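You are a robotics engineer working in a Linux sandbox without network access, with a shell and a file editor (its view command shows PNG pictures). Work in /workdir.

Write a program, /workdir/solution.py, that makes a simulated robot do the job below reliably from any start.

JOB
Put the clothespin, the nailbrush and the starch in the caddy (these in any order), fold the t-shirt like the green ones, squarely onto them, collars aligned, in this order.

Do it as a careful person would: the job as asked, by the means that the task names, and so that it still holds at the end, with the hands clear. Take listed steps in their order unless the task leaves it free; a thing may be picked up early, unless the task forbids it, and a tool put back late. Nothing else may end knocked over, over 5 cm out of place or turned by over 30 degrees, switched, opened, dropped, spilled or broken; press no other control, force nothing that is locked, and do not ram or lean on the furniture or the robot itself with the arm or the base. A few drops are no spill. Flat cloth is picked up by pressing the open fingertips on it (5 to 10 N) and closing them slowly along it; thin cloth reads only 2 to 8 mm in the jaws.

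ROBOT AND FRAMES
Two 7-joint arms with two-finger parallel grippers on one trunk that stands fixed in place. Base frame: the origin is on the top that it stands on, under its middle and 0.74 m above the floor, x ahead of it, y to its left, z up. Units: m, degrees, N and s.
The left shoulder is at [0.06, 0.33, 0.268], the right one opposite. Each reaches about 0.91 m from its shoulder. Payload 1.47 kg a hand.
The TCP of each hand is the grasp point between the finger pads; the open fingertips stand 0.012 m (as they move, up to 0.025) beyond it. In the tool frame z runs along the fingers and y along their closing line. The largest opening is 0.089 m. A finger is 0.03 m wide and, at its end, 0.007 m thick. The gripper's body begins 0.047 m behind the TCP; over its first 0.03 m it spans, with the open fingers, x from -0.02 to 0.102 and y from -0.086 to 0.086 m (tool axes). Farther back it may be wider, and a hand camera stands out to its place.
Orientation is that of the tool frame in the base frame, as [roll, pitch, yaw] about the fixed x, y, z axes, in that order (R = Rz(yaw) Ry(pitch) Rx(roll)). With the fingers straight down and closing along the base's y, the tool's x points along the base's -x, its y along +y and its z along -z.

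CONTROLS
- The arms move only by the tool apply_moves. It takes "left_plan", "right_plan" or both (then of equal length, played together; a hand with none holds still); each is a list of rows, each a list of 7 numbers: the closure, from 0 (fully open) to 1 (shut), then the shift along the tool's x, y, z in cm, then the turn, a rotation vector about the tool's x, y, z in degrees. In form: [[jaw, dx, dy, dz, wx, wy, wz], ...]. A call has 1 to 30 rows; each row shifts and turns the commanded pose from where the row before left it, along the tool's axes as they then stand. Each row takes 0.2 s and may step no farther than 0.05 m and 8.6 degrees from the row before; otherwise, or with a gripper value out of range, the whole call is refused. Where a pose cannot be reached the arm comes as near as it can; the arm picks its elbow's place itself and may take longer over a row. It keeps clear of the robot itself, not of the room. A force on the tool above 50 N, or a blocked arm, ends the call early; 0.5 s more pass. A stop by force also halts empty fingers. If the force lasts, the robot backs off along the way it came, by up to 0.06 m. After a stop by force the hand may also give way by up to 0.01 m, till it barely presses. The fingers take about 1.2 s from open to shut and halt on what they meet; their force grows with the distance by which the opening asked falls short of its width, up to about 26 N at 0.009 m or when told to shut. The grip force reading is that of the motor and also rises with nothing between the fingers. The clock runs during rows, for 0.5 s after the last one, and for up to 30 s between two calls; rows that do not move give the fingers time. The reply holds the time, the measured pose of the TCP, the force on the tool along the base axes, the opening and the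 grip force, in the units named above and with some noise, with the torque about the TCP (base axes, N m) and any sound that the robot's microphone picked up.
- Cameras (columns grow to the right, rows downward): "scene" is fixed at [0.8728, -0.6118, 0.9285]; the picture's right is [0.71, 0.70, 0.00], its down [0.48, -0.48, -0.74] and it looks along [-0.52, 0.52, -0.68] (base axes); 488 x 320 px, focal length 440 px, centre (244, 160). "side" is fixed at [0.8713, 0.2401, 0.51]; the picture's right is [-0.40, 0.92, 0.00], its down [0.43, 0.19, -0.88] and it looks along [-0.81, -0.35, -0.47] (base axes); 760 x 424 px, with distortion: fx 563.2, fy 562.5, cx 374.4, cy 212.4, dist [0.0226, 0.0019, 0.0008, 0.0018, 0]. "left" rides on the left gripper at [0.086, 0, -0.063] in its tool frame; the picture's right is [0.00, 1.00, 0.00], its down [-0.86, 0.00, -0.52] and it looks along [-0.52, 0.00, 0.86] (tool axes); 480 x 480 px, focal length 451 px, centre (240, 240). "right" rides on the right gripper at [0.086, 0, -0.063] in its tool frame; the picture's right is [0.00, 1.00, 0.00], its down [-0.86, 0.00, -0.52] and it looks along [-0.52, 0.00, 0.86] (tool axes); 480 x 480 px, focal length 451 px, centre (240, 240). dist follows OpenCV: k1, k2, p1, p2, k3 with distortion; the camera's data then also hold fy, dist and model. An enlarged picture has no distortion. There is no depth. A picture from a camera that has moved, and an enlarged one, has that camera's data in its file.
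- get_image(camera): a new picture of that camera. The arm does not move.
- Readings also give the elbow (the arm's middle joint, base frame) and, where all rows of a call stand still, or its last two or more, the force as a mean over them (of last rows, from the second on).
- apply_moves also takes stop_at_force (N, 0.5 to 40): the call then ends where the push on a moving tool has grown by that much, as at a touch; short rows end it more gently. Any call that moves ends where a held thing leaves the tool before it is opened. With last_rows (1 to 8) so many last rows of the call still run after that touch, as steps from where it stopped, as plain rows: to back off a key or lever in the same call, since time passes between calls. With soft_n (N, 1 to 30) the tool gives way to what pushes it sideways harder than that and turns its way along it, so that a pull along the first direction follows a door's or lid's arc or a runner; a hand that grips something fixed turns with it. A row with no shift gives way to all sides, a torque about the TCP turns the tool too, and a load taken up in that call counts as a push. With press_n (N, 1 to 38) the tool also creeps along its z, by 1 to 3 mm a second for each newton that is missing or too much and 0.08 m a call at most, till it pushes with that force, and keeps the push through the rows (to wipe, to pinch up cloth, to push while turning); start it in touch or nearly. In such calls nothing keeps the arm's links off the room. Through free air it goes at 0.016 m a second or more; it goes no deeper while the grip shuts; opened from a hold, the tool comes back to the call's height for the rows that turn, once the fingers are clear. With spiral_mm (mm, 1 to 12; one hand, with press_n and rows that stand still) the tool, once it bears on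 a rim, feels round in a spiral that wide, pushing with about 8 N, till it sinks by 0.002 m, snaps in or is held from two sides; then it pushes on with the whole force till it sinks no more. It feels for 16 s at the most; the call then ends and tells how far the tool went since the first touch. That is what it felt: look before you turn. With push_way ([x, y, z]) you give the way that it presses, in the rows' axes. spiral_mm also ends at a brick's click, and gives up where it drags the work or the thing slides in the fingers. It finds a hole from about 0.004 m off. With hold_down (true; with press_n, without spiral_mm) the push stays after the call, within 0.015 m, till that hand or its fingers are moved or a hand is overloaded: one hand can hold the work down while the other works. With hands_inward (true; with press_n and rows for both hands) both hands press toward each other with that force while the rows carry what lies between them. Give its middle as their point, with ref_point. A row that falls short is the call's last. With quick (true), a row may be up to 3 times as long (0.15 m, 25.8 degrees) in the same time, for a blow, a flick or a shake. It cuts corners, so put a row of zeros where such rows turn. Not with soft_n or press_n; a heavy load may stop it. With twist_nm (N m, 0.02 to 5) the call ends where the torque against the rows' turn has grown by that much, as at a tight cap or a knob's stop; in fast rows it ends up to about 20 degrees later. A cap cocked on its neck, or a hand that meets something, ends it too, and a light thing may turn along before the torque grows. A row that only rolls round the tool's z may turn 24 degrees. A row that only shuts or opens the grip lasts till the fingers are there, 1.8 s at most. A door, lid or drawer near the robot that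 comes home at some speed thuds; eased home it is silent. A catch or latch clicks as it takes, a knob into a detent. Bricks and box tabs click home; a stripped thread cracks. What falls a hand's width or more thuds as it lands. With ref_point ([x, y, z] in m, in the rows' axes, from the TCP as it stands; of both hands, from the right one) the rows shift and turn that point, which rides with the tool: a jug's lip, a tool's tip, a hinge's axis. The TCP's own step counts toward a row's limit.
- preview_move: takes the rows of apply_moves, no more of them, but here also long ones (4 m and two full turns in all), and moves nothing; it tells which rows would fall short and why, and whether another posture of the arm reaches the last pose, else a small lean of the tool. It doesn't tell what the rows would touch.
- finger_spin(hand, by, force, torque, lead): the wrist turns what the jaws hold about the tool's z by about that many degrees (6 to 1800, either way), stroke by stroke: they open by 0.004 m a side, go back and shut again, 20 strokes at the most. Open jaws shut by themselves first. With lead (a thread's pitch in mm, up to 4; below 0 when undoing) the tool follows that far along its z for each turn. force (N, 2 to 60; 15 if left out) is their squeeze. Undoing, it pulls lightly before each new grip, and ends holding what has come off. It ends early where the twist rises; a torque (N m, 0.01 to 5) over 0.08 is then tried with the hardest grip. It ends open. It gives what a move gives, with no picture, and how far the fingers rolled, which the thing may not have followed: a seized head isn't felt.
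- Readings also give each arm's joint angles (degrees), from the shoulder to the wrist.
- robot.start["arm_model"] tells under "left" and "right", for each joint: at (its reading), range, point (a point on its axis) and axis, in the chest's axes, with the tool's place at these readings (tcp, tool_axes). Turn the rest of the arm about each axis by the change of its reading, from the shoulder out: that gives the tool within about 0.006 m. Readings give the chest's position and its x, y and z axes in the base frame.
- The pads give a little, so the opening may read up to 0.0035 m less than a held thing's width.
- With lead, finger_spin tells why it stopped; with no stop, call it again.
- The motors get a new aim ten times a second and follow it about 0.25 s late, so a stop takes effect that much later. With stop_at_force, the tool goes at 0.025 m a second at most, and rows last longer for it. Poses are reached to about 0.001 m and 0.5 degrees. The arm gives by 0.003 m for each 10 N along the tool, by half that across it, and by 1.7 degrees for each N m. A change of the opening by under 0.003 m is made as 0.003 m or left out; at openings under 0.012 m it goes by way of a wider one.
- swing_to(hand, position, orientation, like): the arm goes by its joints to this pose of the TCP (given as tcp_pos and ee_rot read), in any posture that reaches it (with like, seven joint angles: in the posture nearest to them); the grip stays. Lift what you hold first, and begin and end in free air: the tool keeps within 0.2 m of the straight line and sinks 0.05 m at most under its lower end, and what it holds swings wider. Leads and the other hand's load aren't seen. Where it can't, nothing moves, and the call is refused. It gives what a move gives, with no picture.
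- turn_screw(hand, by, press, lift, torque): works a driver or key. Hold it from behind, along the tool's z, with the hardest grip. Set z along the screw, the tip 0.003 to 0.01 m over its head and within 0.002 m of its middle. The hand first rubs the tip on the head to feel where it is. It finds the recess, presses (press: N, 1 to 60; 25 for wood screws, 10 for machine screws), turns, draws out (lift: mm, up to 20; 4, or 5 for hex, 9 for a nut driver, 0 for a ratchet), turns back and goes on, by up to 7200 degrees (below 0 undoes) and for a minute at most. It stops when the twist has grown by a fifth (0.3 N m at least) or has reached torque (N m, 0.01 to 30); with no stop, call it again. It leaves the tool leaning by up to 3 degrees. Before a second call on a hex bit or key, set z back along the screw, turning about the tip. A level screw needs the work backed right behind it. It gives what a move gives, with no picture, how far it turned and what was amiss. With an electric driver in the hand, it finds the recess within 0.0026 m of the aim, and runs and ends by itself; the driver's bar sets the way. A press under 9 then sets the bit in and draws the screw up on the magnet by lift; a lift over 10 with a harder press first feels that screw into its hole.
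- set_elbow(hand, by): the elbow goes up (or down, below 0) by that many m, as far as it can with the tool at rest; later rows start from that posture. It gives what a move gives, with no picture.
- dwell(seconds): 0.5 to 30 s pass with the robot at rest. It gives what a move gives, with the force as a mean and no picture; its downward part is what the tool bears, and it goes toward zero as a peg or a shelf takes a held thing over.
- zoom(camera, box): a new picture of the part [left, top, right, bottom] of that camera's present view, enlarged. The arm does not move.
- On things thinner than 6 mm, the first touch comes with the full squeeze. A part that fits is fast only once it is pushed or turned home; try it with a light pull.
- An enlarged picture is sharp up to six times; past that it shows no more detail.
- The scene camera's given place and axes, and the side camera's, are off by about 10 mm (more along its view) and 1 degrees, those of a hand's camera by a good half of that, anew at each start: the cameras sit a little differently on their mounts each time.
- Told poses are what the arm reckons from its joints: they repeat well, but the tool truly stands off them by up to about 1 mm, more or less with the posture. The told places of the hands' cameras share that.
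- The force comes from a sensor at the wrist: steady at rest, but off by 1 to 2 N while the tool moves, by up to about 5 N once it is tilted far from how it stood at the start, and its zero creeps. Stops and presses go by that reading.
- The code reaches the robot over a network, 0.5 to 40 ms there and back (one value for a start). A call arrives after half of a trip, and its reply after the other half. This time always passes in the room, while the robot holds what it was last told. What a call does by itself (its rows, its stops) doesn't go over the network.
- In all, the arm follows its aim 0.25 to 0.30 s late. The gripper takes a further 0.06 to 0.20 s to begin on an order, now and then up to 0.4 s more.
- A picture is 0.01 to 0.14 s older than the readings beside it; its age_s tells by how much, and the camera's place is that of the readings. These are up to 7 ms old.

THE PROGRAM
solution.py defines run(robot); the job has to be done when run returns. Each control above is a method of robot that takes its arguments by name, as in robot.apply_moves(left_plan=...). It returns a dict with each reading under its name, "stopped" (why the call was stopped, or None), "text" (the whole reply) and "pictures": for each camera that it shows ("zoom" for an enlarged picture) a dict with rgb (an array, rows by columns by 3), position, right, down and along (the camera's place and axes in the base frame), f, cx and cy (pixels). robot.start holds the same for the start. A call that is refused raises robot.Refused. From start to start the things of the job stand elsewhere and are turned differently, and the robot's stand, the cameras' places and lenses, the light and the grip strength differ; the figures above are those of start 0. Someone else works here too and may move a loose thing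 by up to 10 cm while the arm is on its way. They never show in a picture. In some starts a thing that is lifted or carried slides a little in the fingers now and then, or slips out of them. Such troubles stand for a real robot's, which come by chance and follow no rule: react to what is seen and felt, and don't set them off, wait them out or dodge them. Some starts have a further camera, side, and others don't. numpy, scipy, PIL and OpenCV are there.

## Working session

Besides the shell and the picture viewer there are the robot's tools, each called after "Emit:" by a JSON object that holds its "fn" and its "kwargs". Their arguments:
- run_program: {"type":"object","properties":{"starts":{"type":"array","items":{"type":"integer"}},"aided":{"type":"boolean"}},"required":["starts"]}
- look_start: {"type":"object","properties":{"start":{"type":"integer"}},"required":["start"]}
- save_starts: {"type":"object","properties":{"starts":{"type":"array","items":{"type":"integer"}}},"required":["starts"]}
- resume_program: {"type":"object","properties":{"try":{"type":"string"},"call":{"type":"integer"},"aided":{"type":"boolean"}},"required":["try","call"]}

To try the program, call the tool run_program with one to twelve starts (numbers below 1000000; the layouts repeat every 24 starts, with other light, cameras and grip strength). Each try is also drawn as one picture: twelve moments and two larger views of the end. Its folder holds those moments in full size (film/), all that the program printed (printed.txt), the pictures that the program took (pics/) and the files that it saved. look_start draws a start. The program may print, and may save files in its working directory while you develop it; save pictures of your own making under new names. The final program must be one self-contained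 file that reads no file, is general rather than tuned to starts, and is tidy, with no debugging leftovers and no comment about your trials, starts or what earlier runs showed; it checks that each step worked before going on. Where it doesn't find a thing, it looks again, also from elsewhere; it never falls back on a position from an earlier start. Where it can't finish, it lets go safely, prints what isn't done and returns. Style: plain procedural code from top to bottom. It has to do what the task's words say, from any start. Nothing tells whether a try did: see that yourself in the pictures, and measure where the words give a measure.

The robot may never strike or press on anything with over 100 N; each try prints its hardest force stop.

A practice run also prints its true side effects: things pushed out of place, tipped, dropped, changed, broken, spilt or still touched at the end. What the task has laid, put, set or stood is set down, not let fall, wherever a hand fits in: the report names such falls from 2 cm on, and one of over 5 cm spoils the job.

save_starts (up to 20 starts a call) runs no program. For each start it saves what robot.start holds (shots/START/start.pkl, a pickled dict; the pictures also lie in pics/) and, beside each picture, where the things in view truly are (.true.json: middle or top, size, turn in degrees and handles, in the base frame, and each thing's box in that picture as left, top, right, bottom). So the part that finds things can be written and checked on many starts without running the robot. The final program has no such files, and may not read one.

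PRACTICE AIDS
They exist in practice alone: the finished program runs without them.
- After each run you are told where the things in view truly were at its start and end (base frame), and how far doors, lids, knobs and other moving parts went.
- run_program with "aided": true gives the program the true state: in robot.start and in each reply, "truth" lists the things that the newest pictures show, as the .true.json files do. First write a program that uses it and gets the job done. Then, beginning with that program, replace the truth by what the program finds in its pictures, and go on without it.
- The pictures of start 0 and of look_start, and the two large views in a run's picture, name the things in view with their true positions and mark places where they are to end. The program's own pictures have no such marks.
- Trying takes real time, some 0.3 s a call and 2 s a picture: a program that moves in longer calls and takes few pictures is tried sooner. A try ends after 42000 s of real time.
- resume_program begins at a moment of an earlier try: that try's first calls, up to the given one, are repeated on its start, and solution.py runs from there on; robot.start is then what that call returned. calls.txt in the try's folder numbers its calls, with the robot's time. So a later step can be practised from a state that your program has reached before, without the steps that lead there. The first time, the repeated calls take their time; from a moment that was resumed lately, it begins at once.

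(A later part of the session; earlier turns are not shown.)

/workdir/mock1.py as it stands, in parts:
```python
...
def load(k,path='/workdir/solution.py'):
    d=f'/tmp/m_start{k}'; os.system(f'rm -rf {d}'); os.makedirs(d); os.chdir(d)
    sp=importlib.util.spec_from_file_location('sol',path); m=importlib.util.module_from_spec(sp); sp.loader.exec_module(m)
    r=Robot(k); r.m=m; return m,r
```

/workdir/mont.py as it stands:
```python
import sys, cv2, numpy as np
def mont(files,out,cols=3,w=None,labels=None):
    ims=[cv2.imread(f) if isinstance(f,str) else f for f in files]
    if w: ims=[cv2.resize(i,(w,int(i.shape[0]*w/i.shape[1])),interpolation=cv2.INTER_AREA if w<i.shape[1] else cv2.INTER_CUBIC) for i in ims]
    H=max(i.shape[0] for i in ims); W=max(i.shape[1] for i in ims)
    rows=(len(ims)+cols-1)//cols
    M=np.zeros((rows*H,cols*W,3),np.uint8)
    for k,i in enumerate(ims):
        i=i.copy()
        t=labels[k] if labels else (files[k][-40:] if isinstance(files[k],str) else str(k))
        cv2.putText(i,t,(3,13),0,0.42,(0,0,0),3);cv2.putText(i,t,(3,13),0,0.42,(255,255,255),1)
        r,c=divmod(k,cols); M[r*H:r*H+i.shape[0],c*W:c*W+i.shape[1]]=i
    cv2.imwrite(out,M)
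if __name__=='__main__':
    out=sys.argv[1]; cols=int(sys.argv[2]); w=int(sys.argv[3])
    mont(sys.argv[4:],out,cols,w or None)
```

```bash
cd /workdir; ls runs | tail -30; ls runs/007_start20 | head -80; cat show.py; cat runs/007_start20/log.txt | cut -c1-260 | tail -60
```

```text
005_start2
005_start20
005_start21
005_start22
005_start23
005_start4
006_start116
006_start140
006_start164
006_start188
006_start20
006_start212
006_start236
006_start260
006_start284
006_start44
006_start68
006_start92
007_start108
007_start136
007_start156
007_start188
007_start20
007_start208
007_start228
007_start260
007_start280
007_start36
007_start64
007_start92
01_survey_left.pkl
02_survey_right.pkl
03_survey_left.pkl
04_survey_right.pkl
05_survey_left.pkl
06_survey_right.pkl
07_survey_left.pkl
08_survey_right.pkl
09_survey_left.pkl
10_survey_right.pkl
11_items_right.pkl
12_items_right.pkl
13_items_right.pkl
14_items_right.pkl
15_items_right.pkl
16_items_right.pkl
17_items_right.pkl
18_items_right.pkl
19_items_right.pkl
20_items_right.pkl
21_items_right.pkl
22_items_right.pkl
23_items_right.pkl
24_items_right.pkl
25_items_right.pkl
26_items_right.pkl
27_items_right.pkl
28_items_right.pkl
29_items_right.pkl
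30_items_right.pkl
31_items_right.pkl
32_items_right.pkl
33_items_right.pkl
34_items_right.pkl
35_items_right.pkl
36_items_right.pkl
37_items_right.pkl
38_heap_left.pkl
calls.txt
film
film.png
log.txt
pics
printed.txt
solution.py
#!/usr/bin/env python3
# usage: show.py out cols width pattern...   (patterns relative to runs/)
import sys,glob,pickle,cv2,numpy as np
from mont import mont
def img(f):
    r=pickle.load(open(f,'rb')); return np.ascontiguousarray(list(r['pictures'].values())[0]['rgb'][...,::-1])
def square(i,w):
    s=w/max(i.shape[:2]); return cv2.resize(i,None,fx=s,fy=s,interpolation=cv2.INTER_AREA if s<1 else cv2.INTER_CUBIC)
if __name__=='__main__':
    fs=[f for p in sys.argv[4:] for f in sorted(glob.glob('runs/'+p+'.pkl'))]
    mont([square(img(f),int(sys.argv[3])) for f in fs],'view/'+sys.argv[1]+'.png',int(sys.argv[2]),None,[f.split('start')[1][:-4] for f in fs]); print(len(fs))
  [items] rows 3 t 20.5 real 4 r [0.476, -0.048, 0.162] [265, 0, 0] F[0.0, 0.3, 0.9] o0.05 g0.1 e0.14 
  [items] rows 1 t 21.5 real 3 r [0.473, -0.047, 0.058] [266, 0, 0] F[0.3, 0.4, -0.5] o0.05 g0.0 e0.17 
pick nailbrush [ 0.4758 -0.0494] 85.6 {'name': 'nailbrush', 'centre': [0.475, -0.047, 0.012], 'size': [0.078, 0.03, 0.024], 'yaw': 86.0, 'tilt': 0, 'foot_top_z': [0.0, 0.024]}
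  [items] rows 1 t 22.2 real 3 r [0.477, -0.033, 0.039] [266, 0, 0] F[0.1, -0.2, 0.2] o0.05 g0.2 e0.18 
  [items] rows 1 t 24.2 real 8 r [0.477, -0.035, 0.003] [266, 0, 0] F[0.0, -0.1, -0.1] o0.05 g0.0 e0.20 
  [items] rows 1 t 25.5 real 6 r [0.477, -0.034, 0.003] [266, 0, 0] F[0.0, 0.2, 0.2] o0.0301 g27.2 e0.20 
  [items] rows 3 t 26.8 real 7 r [0.478, -0.034, 0.103] [266, 0, 0] F[0.0, -0.1, -0.3] o0.0301 g28.1 e0.16 
  [items] rows 11 t 29.5 real 17 r [0.274, -0.212, 0.106] [180, 0, 0] F[0.0, 0.1, 0.0] o0.0301 g28.0 e-0.07 
  [items] rows 2 t 30.4 real 6 r [0.273, -0.211, 0.058] [180, 0, 0] F[0.2, 0.0, -0.1] o0.0301 g27.7 e-0.03 
  [items] rows 2 t 33.5 real 16 r [0.274, -0.211, 0.006] [180, 0, 0] F[0.0, -0.1, 0.0] o0.0301 g27.6 e0.03 stopped in row 2 (right hand): the force on the tool changed by as much as was asked; the commanded pose now lies on the row's line, as far along as the 
  [items] rows 5 t 35.2 real 6 r [0.274, -0.211, 0.106] [180, 0, 0] F[-0.1, 0.1, -0.2] o0.038 g0.1 e-0.07 
  [items] rows 7 t 37.1 real 8 r [0.38, -0.176, 0.461] [271, 0, 31] F[0.4, 0.3, -0.6] o0.0887 g0.1 e0.03 
  [items] rows 1 t 37.9 real 4 r [0.38, -0.178, 0.46] [270, 0, 31] F[0.2, 0.2, 0.0] o0.0887 g0.1 e0.03 
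  [items] rows 3 t 39.6 real 8 r [0.528, -0.175, 0.159] [244, 0, 0] F[0.0, -0.2, 0.0] o0.0425 g0.1 e0.13 
  [items] rows 1 t 40.5 real 5 r [0.527, -0.176, 0.06] [244, 0, 0] F[-0.1, 0.1, 0.2] o0.0425 g0.1 e0.16 
pick clothespin [ 0.5266 -0.1774] 63.7 {'name': 'clothespin', 'centre': [0.528, -0.174, 0.008], 'size': [0.085, 0.022, 0.016], 'yaw': 64.0, 'tilt': 0, 'foot_top_z': [0.0, 0.016]}
  [items] rows 1 t 41.4 real 5 r [0.534, -0.164, 0.037] [244, 0, 0] F[-0.1, -0.2, 0.1] o0.0425 g0.1 e0.17 
  [items] rows 1 t 43.3 real 5 r [0.533, -0.165, 0.003] [244, 0, 0] F[0.1, 0.0, 0.2] o0.0425 g0.0 e0.19 
  [items] rows 1 t 44.6 real 5 r [0.533, -0.164, 0.003] [244, 0, 0] F[0.1, 0.0, 0.1] o0.0209 g28.1 e0.19 
  [items] rows 3 t 45.7 real 6 r [0.533, -0.164, 0.103] [244, 0, 0] F[-0.1, -0.1, -0.2] o0.0209 g27.7 e0.15 
  [items] rows 8 t 47.9 real 11 r [0.278, -0.158, 0.107] [180, 0, 0] F[0.0, 0.1, -0.2] o0.0209 g27.6 e0.03 
  [items] rows 2 t 48.8 real 4 r [0.277, -0.157, 0.058] [180, 0, 0] F[0.0, -0.2, 0.1] o0.0209 g28.6 e0.05 
  [items] rows 2 t 51.8 real 17 r [0.278, -0.158, 0.007] [180, 0, 0] F[0.1, 0.1, 0.4] o0.0209 g28.5 e0.08 stopped in row 2 (right hand): the force on the tool changed by as much as was asked; the commanded pose now lies on the row's line, as far along as the t
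  [items] rows 5 t 53.7 real 8 r [0.277, -0.158, 0.107] [180, 0, 0] F[0.1, 0.1, 0.1] o0.0295 g0.0 e0.02 
  [items] rows 7 t 55.8 real 7 r [0.381, -0.178, 0.46] [270, 0, 31] F[0.4, -0.1, -0.2] o0.0887 g0.0 e0.12 
  [items] rows 1 t 56.5 real 4 r [0.38, -0.178, 0.46] [270, 0, 31] F[0.2, -0.2, -0.4] o0.0887 g0.1 e0.12 
  [items] rows 5 t 58.9 real 10 r [0.422, -0.248, 0.16] [206, 0, 0] F[0.0, 0.0, 0.2] o0.0857 g0.0 e0.07 
  [items] rows 1 t 59.9 real 6 r [0.419, -0.246, 0.06] [206, 0, 0] F[0.1, 0.3, 0.1] o0.0857 g0.1 e0.11 
  [items] rows 5 t 61.4 real 8 r [0.379, -0.179, 0.46] [270, 0, 31] F[0.5, -0.1, -0.4] o0.0887 g0.0 e0.11 
  [items] rows 1 t 63.0 real 5 r [0.379, -0.178, 0.46] [270, 0, 31] F[0.4, -0.1, -0.1] o0.0887 g0.1 e0.11 
  [items] rows 5 t 64.7 real 5 r [0.423, -0.248, 0.16] [206, 0, 0] F[0.0, 0.1, -0.1] o0.0857 g0.1 e0.07 
  [items] rows 1 t 65.5 real 4 r [0.419, -0.246, 0.061] [207, 0, 0] F[-0.3, 0.2, -0.1] o0.0857 g0.0 e0.11 
  [items] rows 5 t 67.2 real 5 r [0.378, -0.178, 0.46] [270, 1, 31] F[0.1, 0.0, -0.1] o0.0887 g0.1 e0.10 
  [items] rows 1 t 68.0 real 3 r [0.38, -0.178, 0.46] [270, 0, 31] F[0.3, -0.2, -0.1] o0.0887 g0.0 e0.11 
  [items] rows 5 t 70.4 real 8 r [0.422, -0.247, 0.16] [206, 0, 0] F[0.0, -0.1, 0.3] o0.0857 g0.1 e0.07 
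  [items] rows 1 t 72.1 real 7 r [0.417, -0.248, 0.06] [206, 0, 0] F[0.1, 0.1, 0.3] o0.0857 g0.0 e0.11 
  [items] rows 5 t 73.7 real 5 r [0.381, -0.179, 0.46] [270, 0, 31] F[0.8, -0.3, -0.2] o0.0887 g0.0 e0.10 
  [items] rows 1 t 74.5 real 2 r [0.38, -0.178, 0.46] [270, 0, 31] F[0.4, -0.1, -0.3] o0.0887 g0.0 e0.10 
  [items] rows 5 t 76.8 real 6 r [0.42, -0.247, 0.16] [206, 0, 0] F[0.1, 0.0, 0.0] o0.0857 g0.0 e0.07 
  [items] rows 1 t 78.4 real 6 r [0.417, -0.246, 0.059] [207, 0, 0] F[0.2, 0.0, 0.3] o0.0857 g0.1 e0.10 
  [items] rows 5 t 80.0 real 7 r [0.381, -0.178, 0.461] [270, 0, 31] F[0.3, 0.4, 0.1] o0.0887 g0.1 e0.10 
  [heap] rows 4 t 82.2 real 8 l [0.35, 0.159, 0.501] [90, 0, -31] F[-0.2, 0.1, -0.4] o0.0887 g0.2 e-0.02 r [0.401, -0.449, 0.221] [240, 0, 0] F[-0.1, -0.1, 0.3] o0.0887 g0.1 e-0.01 
truth ([[0.397, 0.126, 0.001], [0.413, 0.145, 0.001], [0.384, 0.21, 0.001], [0.471, 0.124, 0.007]], [0.337, 0.17, 0.01], 0.23, 0.068)
first pinch [0.46276024 0.04657498] [-0.63022376  0.77641356]
  [tail] rows 4 t 84.5 real 9 l [0.401, 0.448, 0.221] [120, 0, 0] F[0.1, 0.1, -0.1] o0.0887 g0.1 e-0.01 r [0.453, 0.059, 0.131] [309, 0, 0] F[0.0, -0.1, 0.3] o0.034 g0.1 e0.30 
  [tail] rows 3 t 86.4 real 60 r [0.453, 0.058, 0.013] [309, 0, 0] F[0.0, 0.1, 0.3] o0.034 g0.0 e0.32 
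  [tail] rows 3 t 92.4 real 560 r [0.453, 0.059, 0.002] [309, 0, 0] F[-0.7, -0.1, 5.8] o0.004 g6.0 e0.33 
  [tail] rows 7 t 95.1 real 127 r [0.443, 0.203, 0.487] [277, 21, 31] F[0.8, 0.2, -0.2] o0.0036 g5.4 e0.22  right hand out of reach, approached as far as the arm can: row 7 (row 7: joint 1 at its end (1 is at the shoulder); short by 0.071 m and 10.0 degrees)
Traceback (most recent call last):
  File "solution.py", line 668, in run
    tag('heap'); first_lay(RIGHT if k % 2 == 0 else LEFT, shirt_outline(look_over(), 0.008))
                 ~~~~~~~~~^^^^^^^^^^^^^^^^^^^^^^^^^^^^^^^^^^^^^^^^^^^^^^^^^^^^^^^^^^^^^^^^^^
  File "solution.py", line 551, in first_lay
    must(move({first: changed(low, 0.15, 0)}, {first: pose_at(first, a, 0.56, y, 0)}, step=0.1))
    ~~~~^^^^^^^^^^^^^^^^^^^^^^^^^^^^^^^^^^^^^^^^^^^^^^^^^^^^^^^^^^^^^^^^^^^^^^^^^^^^^^^^^^^^^^^^
  File "solution.py", line 507, in must
    if not ok and 'short by' in state['readings']['text']: raise NotDone('short')
                                                           ^^^^^^^^^^^^^^^^^^^^^^
<run_path>.NotDone: short
```

View /workdir/view/layouts.png

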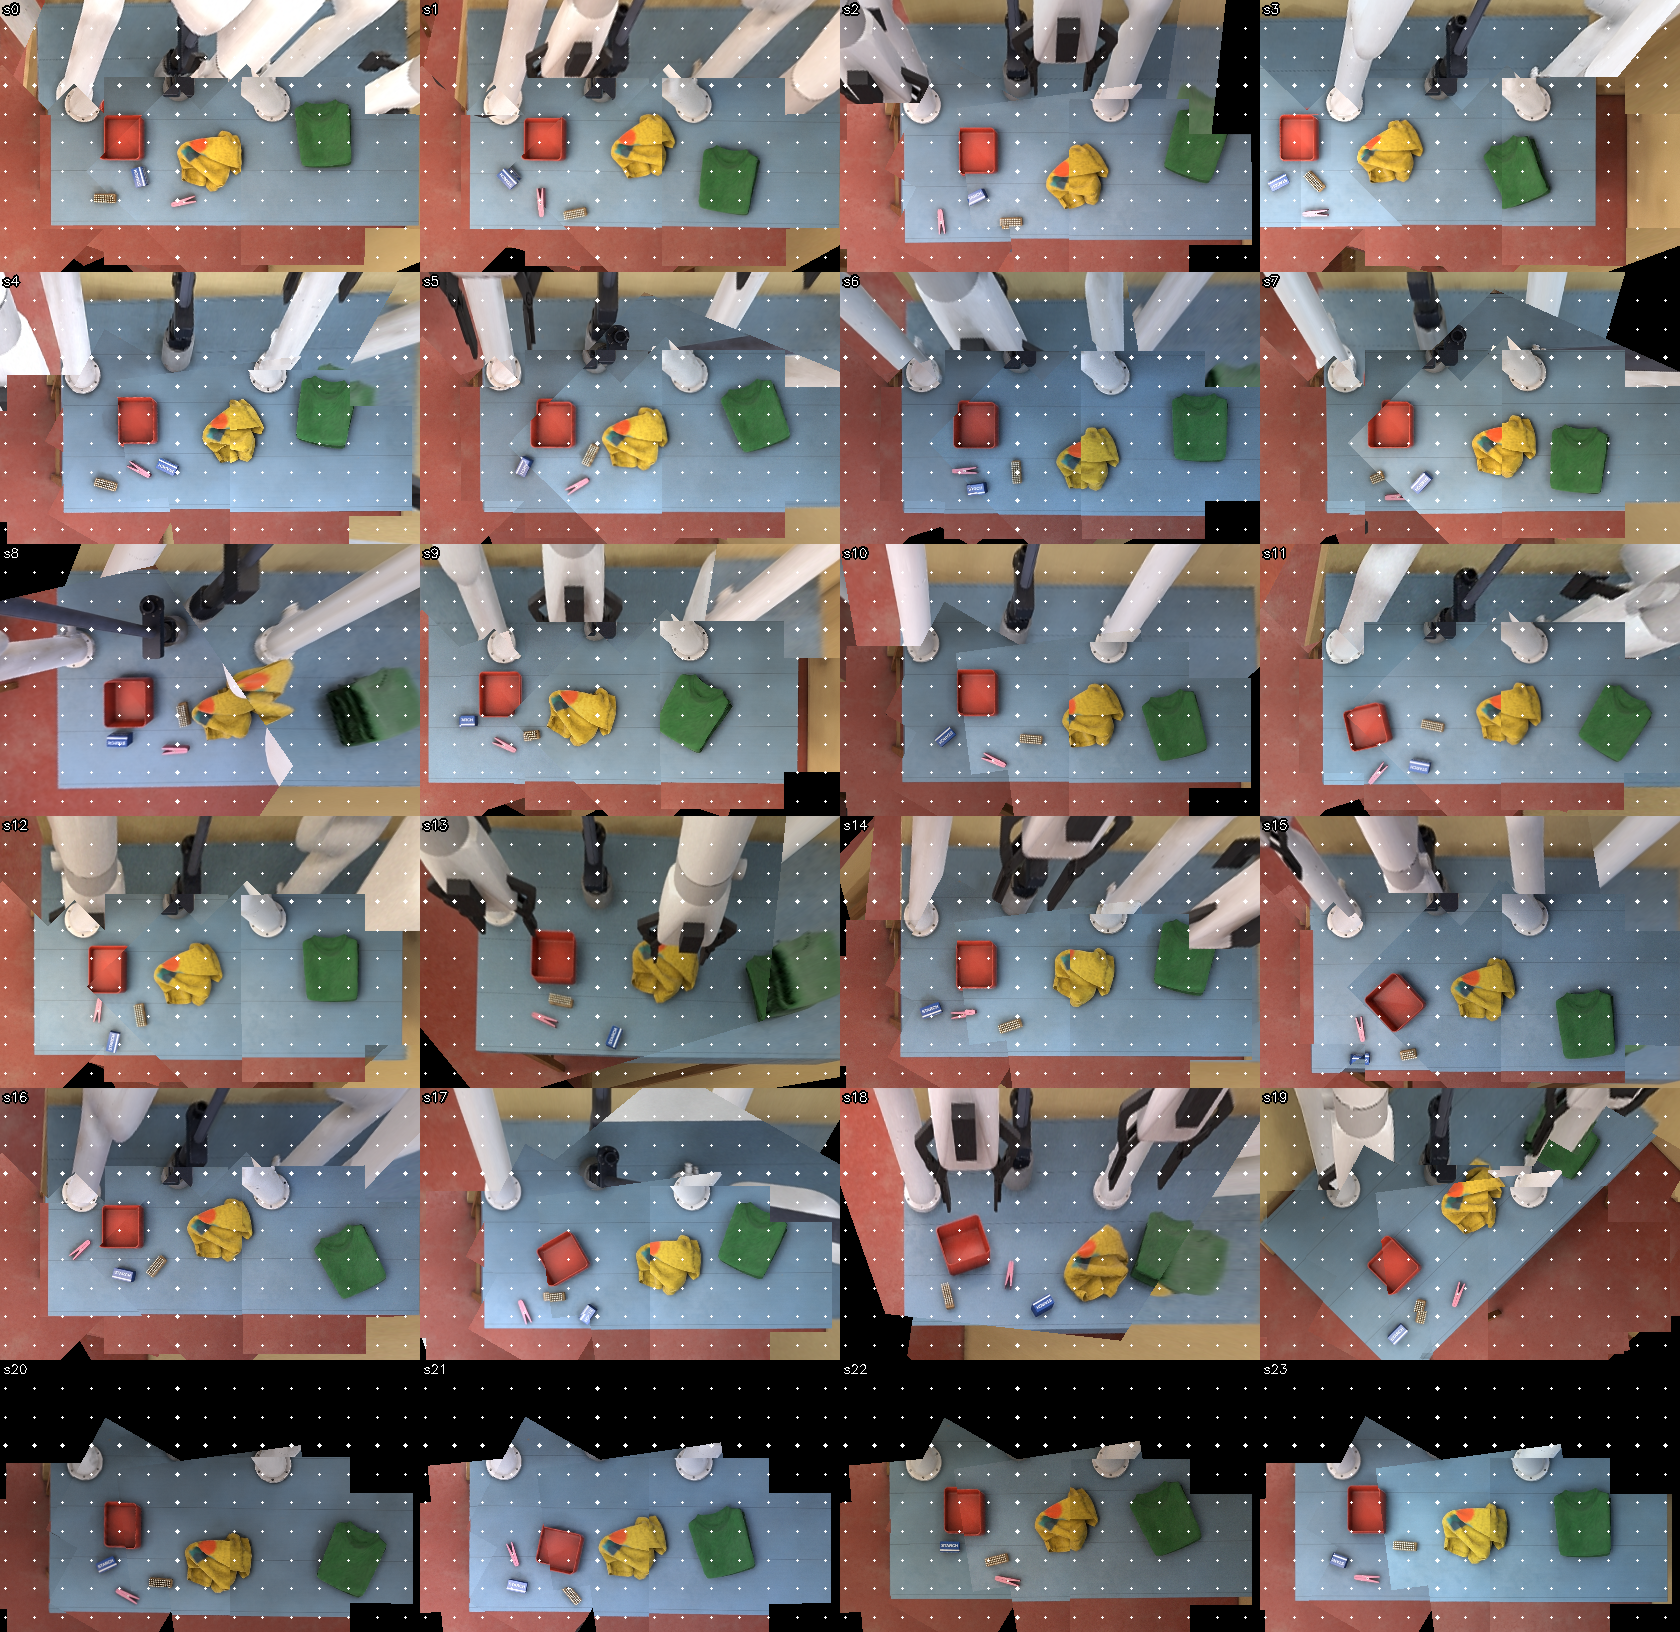

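View /workdir/start0/pics/000_scene.png

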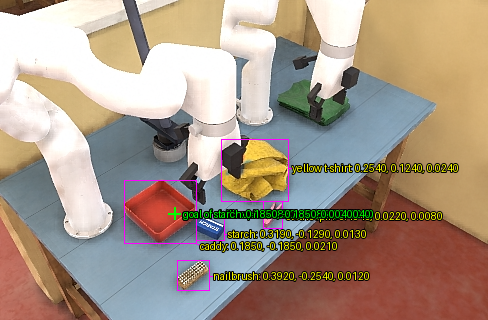

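```bash
cd /workdir; ./show.py a 6 300 '007*/*_tail_left' '007*/*_tail_right' '007*/*_s1_left' '007*/*_lay1_heldside' '007*/*_tail_hangside'; ls runs/006_start20; ls runs/006*/*.pkl | sed 's/.*\///; s/^[0-9]*_//' | sort | uniq -c
```

```text
28
01_start_scene.pkl
02_pinch_left.pkl
03_pinch_right.pkl
04_held_scene.pkl
05_held_scene.pkl
06_held_side.pkl
07_held_left.pkl
08_held_right.pkl
09_flat_left.pkl
10_flatq0_left.pkl
11_flatq1_left.pkl
12_flatq2_left.pkl
13_flatq3_left.pkl
14_flatq4_left.pkl
15_flat_scene.pkl
16_flat_side.pkl
calls.txt
film
film.png
log.txt
pics
printed.txt
solution.py
     12 flat_left.pkl
     12 flat_scene.pkl
     12 flat_side.pkl
     12 flatq0_left.pkl
     12 flatq1_left.pkl
     12 flatq2_left.pkl
     12 flatq3_left.pkl
     12 flatq4_left.pkl
      5 hang2_left.pkl
     10 hang2_scene.pkl
      5 hang2_side.pkl
      6 hang_right.pkl
     12 hang_scene.pkl
      6 hang_side.pkl
     12 held_left.pkl
     12 held_right.pkl
     24 held_scene.pkl
     12 held_side.pkl
     17 pinch_left.pkl
     12 pinch_right.pkl
     12 start_scene.pkl
      5 tail2_left.pkl
      5 tail2_scene.pkl
      6 tail_right.pkl
      6 tail_scene.pkl
```

View /workdir/view/a.png

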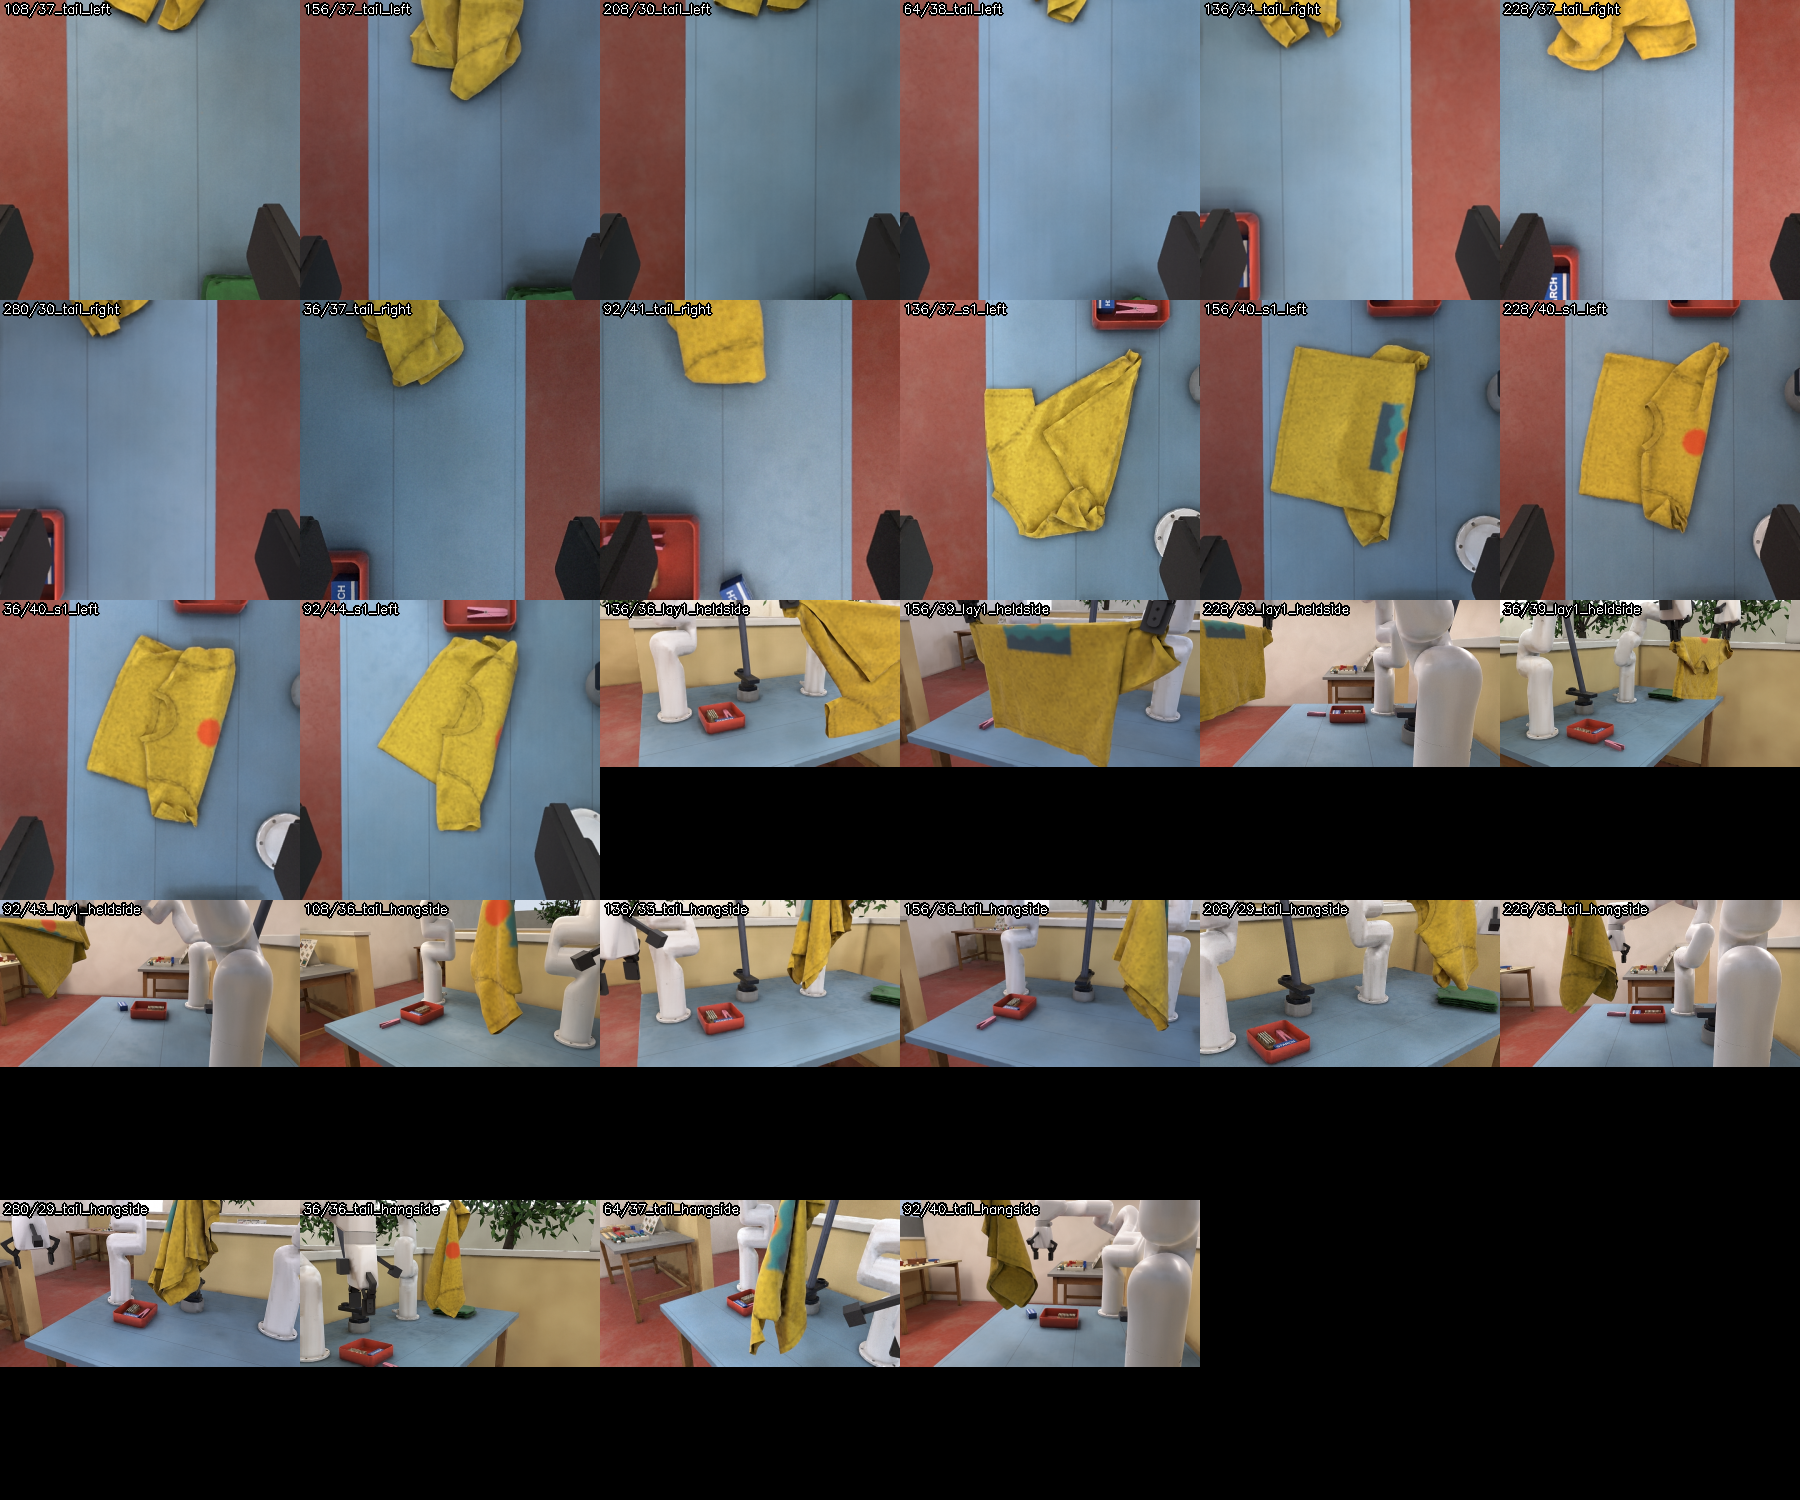

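```bash
cd /workdir; ./show.py a 6 300 '006*/*_flat_left' '007*/*_c?_left' '007*/*_foldb_left' '007*/*_cross_left' '007*/*_move_left' '007*/*_end_left'; cat kin.py; python3 - <<'E'
import pickle,numpy as np
L=pickle.load(open('layouts.pkl','rb'))
for k in sorted(L):
    l=L[k]; f=lambda n:(np.round(l[n]['centre'][:2],3).tolist(),l[n].get('yaw')) if n in l else None
    print(k,f('caddy'),f('folded green t-shirt'),f('yellow t-shirt'))
E
```

```text
33
import numpy as np,pickle
from scipy.spatial.transform import Rotation as Rot
M=pickle.load(open('/workdir/shots/0/start.pkl','rb'))['arm_model']
CH=np.array([0,0,0.268])
def rod(a,t):
    K=np.array([[0,-a[2],a[1]],[a[2],0,-a[0]],[-a[1],a[0],0]]); return np.eye(3)+np.sin(t)*K+(1-np.cos(t))*K@K
def fk(h,q):
    m=M[h]; R=np.eye(3); t=np.zeros(3); P=[];A=[]
    for i in range(7):
        p=R@m['point'][i]+t; a=R@m['axis'][i]; a/=np.linalg.norm(a); P.append(p+CH);A.append(a)
        Q=rod(a,np.radians(q[i]-m['at'][i])); R=Q@R; t=Q@(t-p)+p
    return R@m['tcp']+t+CH, R@np.array(m['tool_axes']).T, np.array(P),np.array(A)
if __name__=='__main__':
    for h in M:
        p,R,P,A=fk(h,np.zeros(7)); print(h,p.round(3),R.round(2),P.round(3),A.round(2),sep='\n')
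0 ([0.185, -0.185], 90.0) ([0.167, 0.512], 95.0) ([0.254, 0.124], None)
1 ([0.185, -0.185], 90.0) ([0.32, 0.457], 82.0) ([0.202, 0.162], None)
2 ([0.235, -0.135], 90.0) None ([0.313, 0.217], None)
3 ([0.185, -0.485], 90.0) ([0.295, 0.28], 110.0) ([0.23, -0.16], None)
4 ([0.235, -0.135], 90.0) None ([0.259, 0.208], None)
5 ([0.235, -0.135], 90.0) ([0.202, 0.559], 111.0) ([0.275, 0.15], None)
6 ([0.235, -0.135], 90.0) ([0.234, 0.63], 90.0) ([0.341, 0.253], None)
7 ([0.235, -0.135], 90.0) ([0.354, 0.503], 85.0) ([0.306, 0.255], None)
8 ([0.235, -0.135], 90.0) None ([0.264, 0.195], None)
9 ([0.235, -0.335], 90.0) ([0.296, 0.349], 60.0) ([0.299, -0.031], None)
10 ([0.235, -0.135], 90.0) None ([0.303, 0.274], None)
11 ([0.337, -0.231], 13.0) ([0.323, 0.623], 58.0) ([0.292, 0.266], None)
12 ([0.235, -0.235], 90.0) ([0.228, 0.548], 92.0) ([0.241, 0.055], None)
13 ([0.235, -0.135], 90.0) None ([0.247, 0.237], None)
14 ([0.235, -0.135], 90.0) None ([0.261, 0.244], None)
15 ([0.348, -0.127], -47.0) None ([0.301, 0.176], None)
16 ([0.185, -0.185], 90.0) ([0.298, 0.602], 117.0) ([0.19, 0.16], None)
17 ([0.294, -0.116], -150.0) None ([0.306, 0.257], None)
18 ([0.268, -0.185], -162.0) ([0.293, 0.5], 69.0) ([0.332, 0.271], None)
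19 ([0.332, -0.141], 135.0) None ([0.098, 0.135], None)
20 None None ([0.396, 0.157], None)
21 None None ([0.347, 0.133], None)
22 None None ([0.263, 0.177], None)
23 None None ([0.295, 0.146], None)
```

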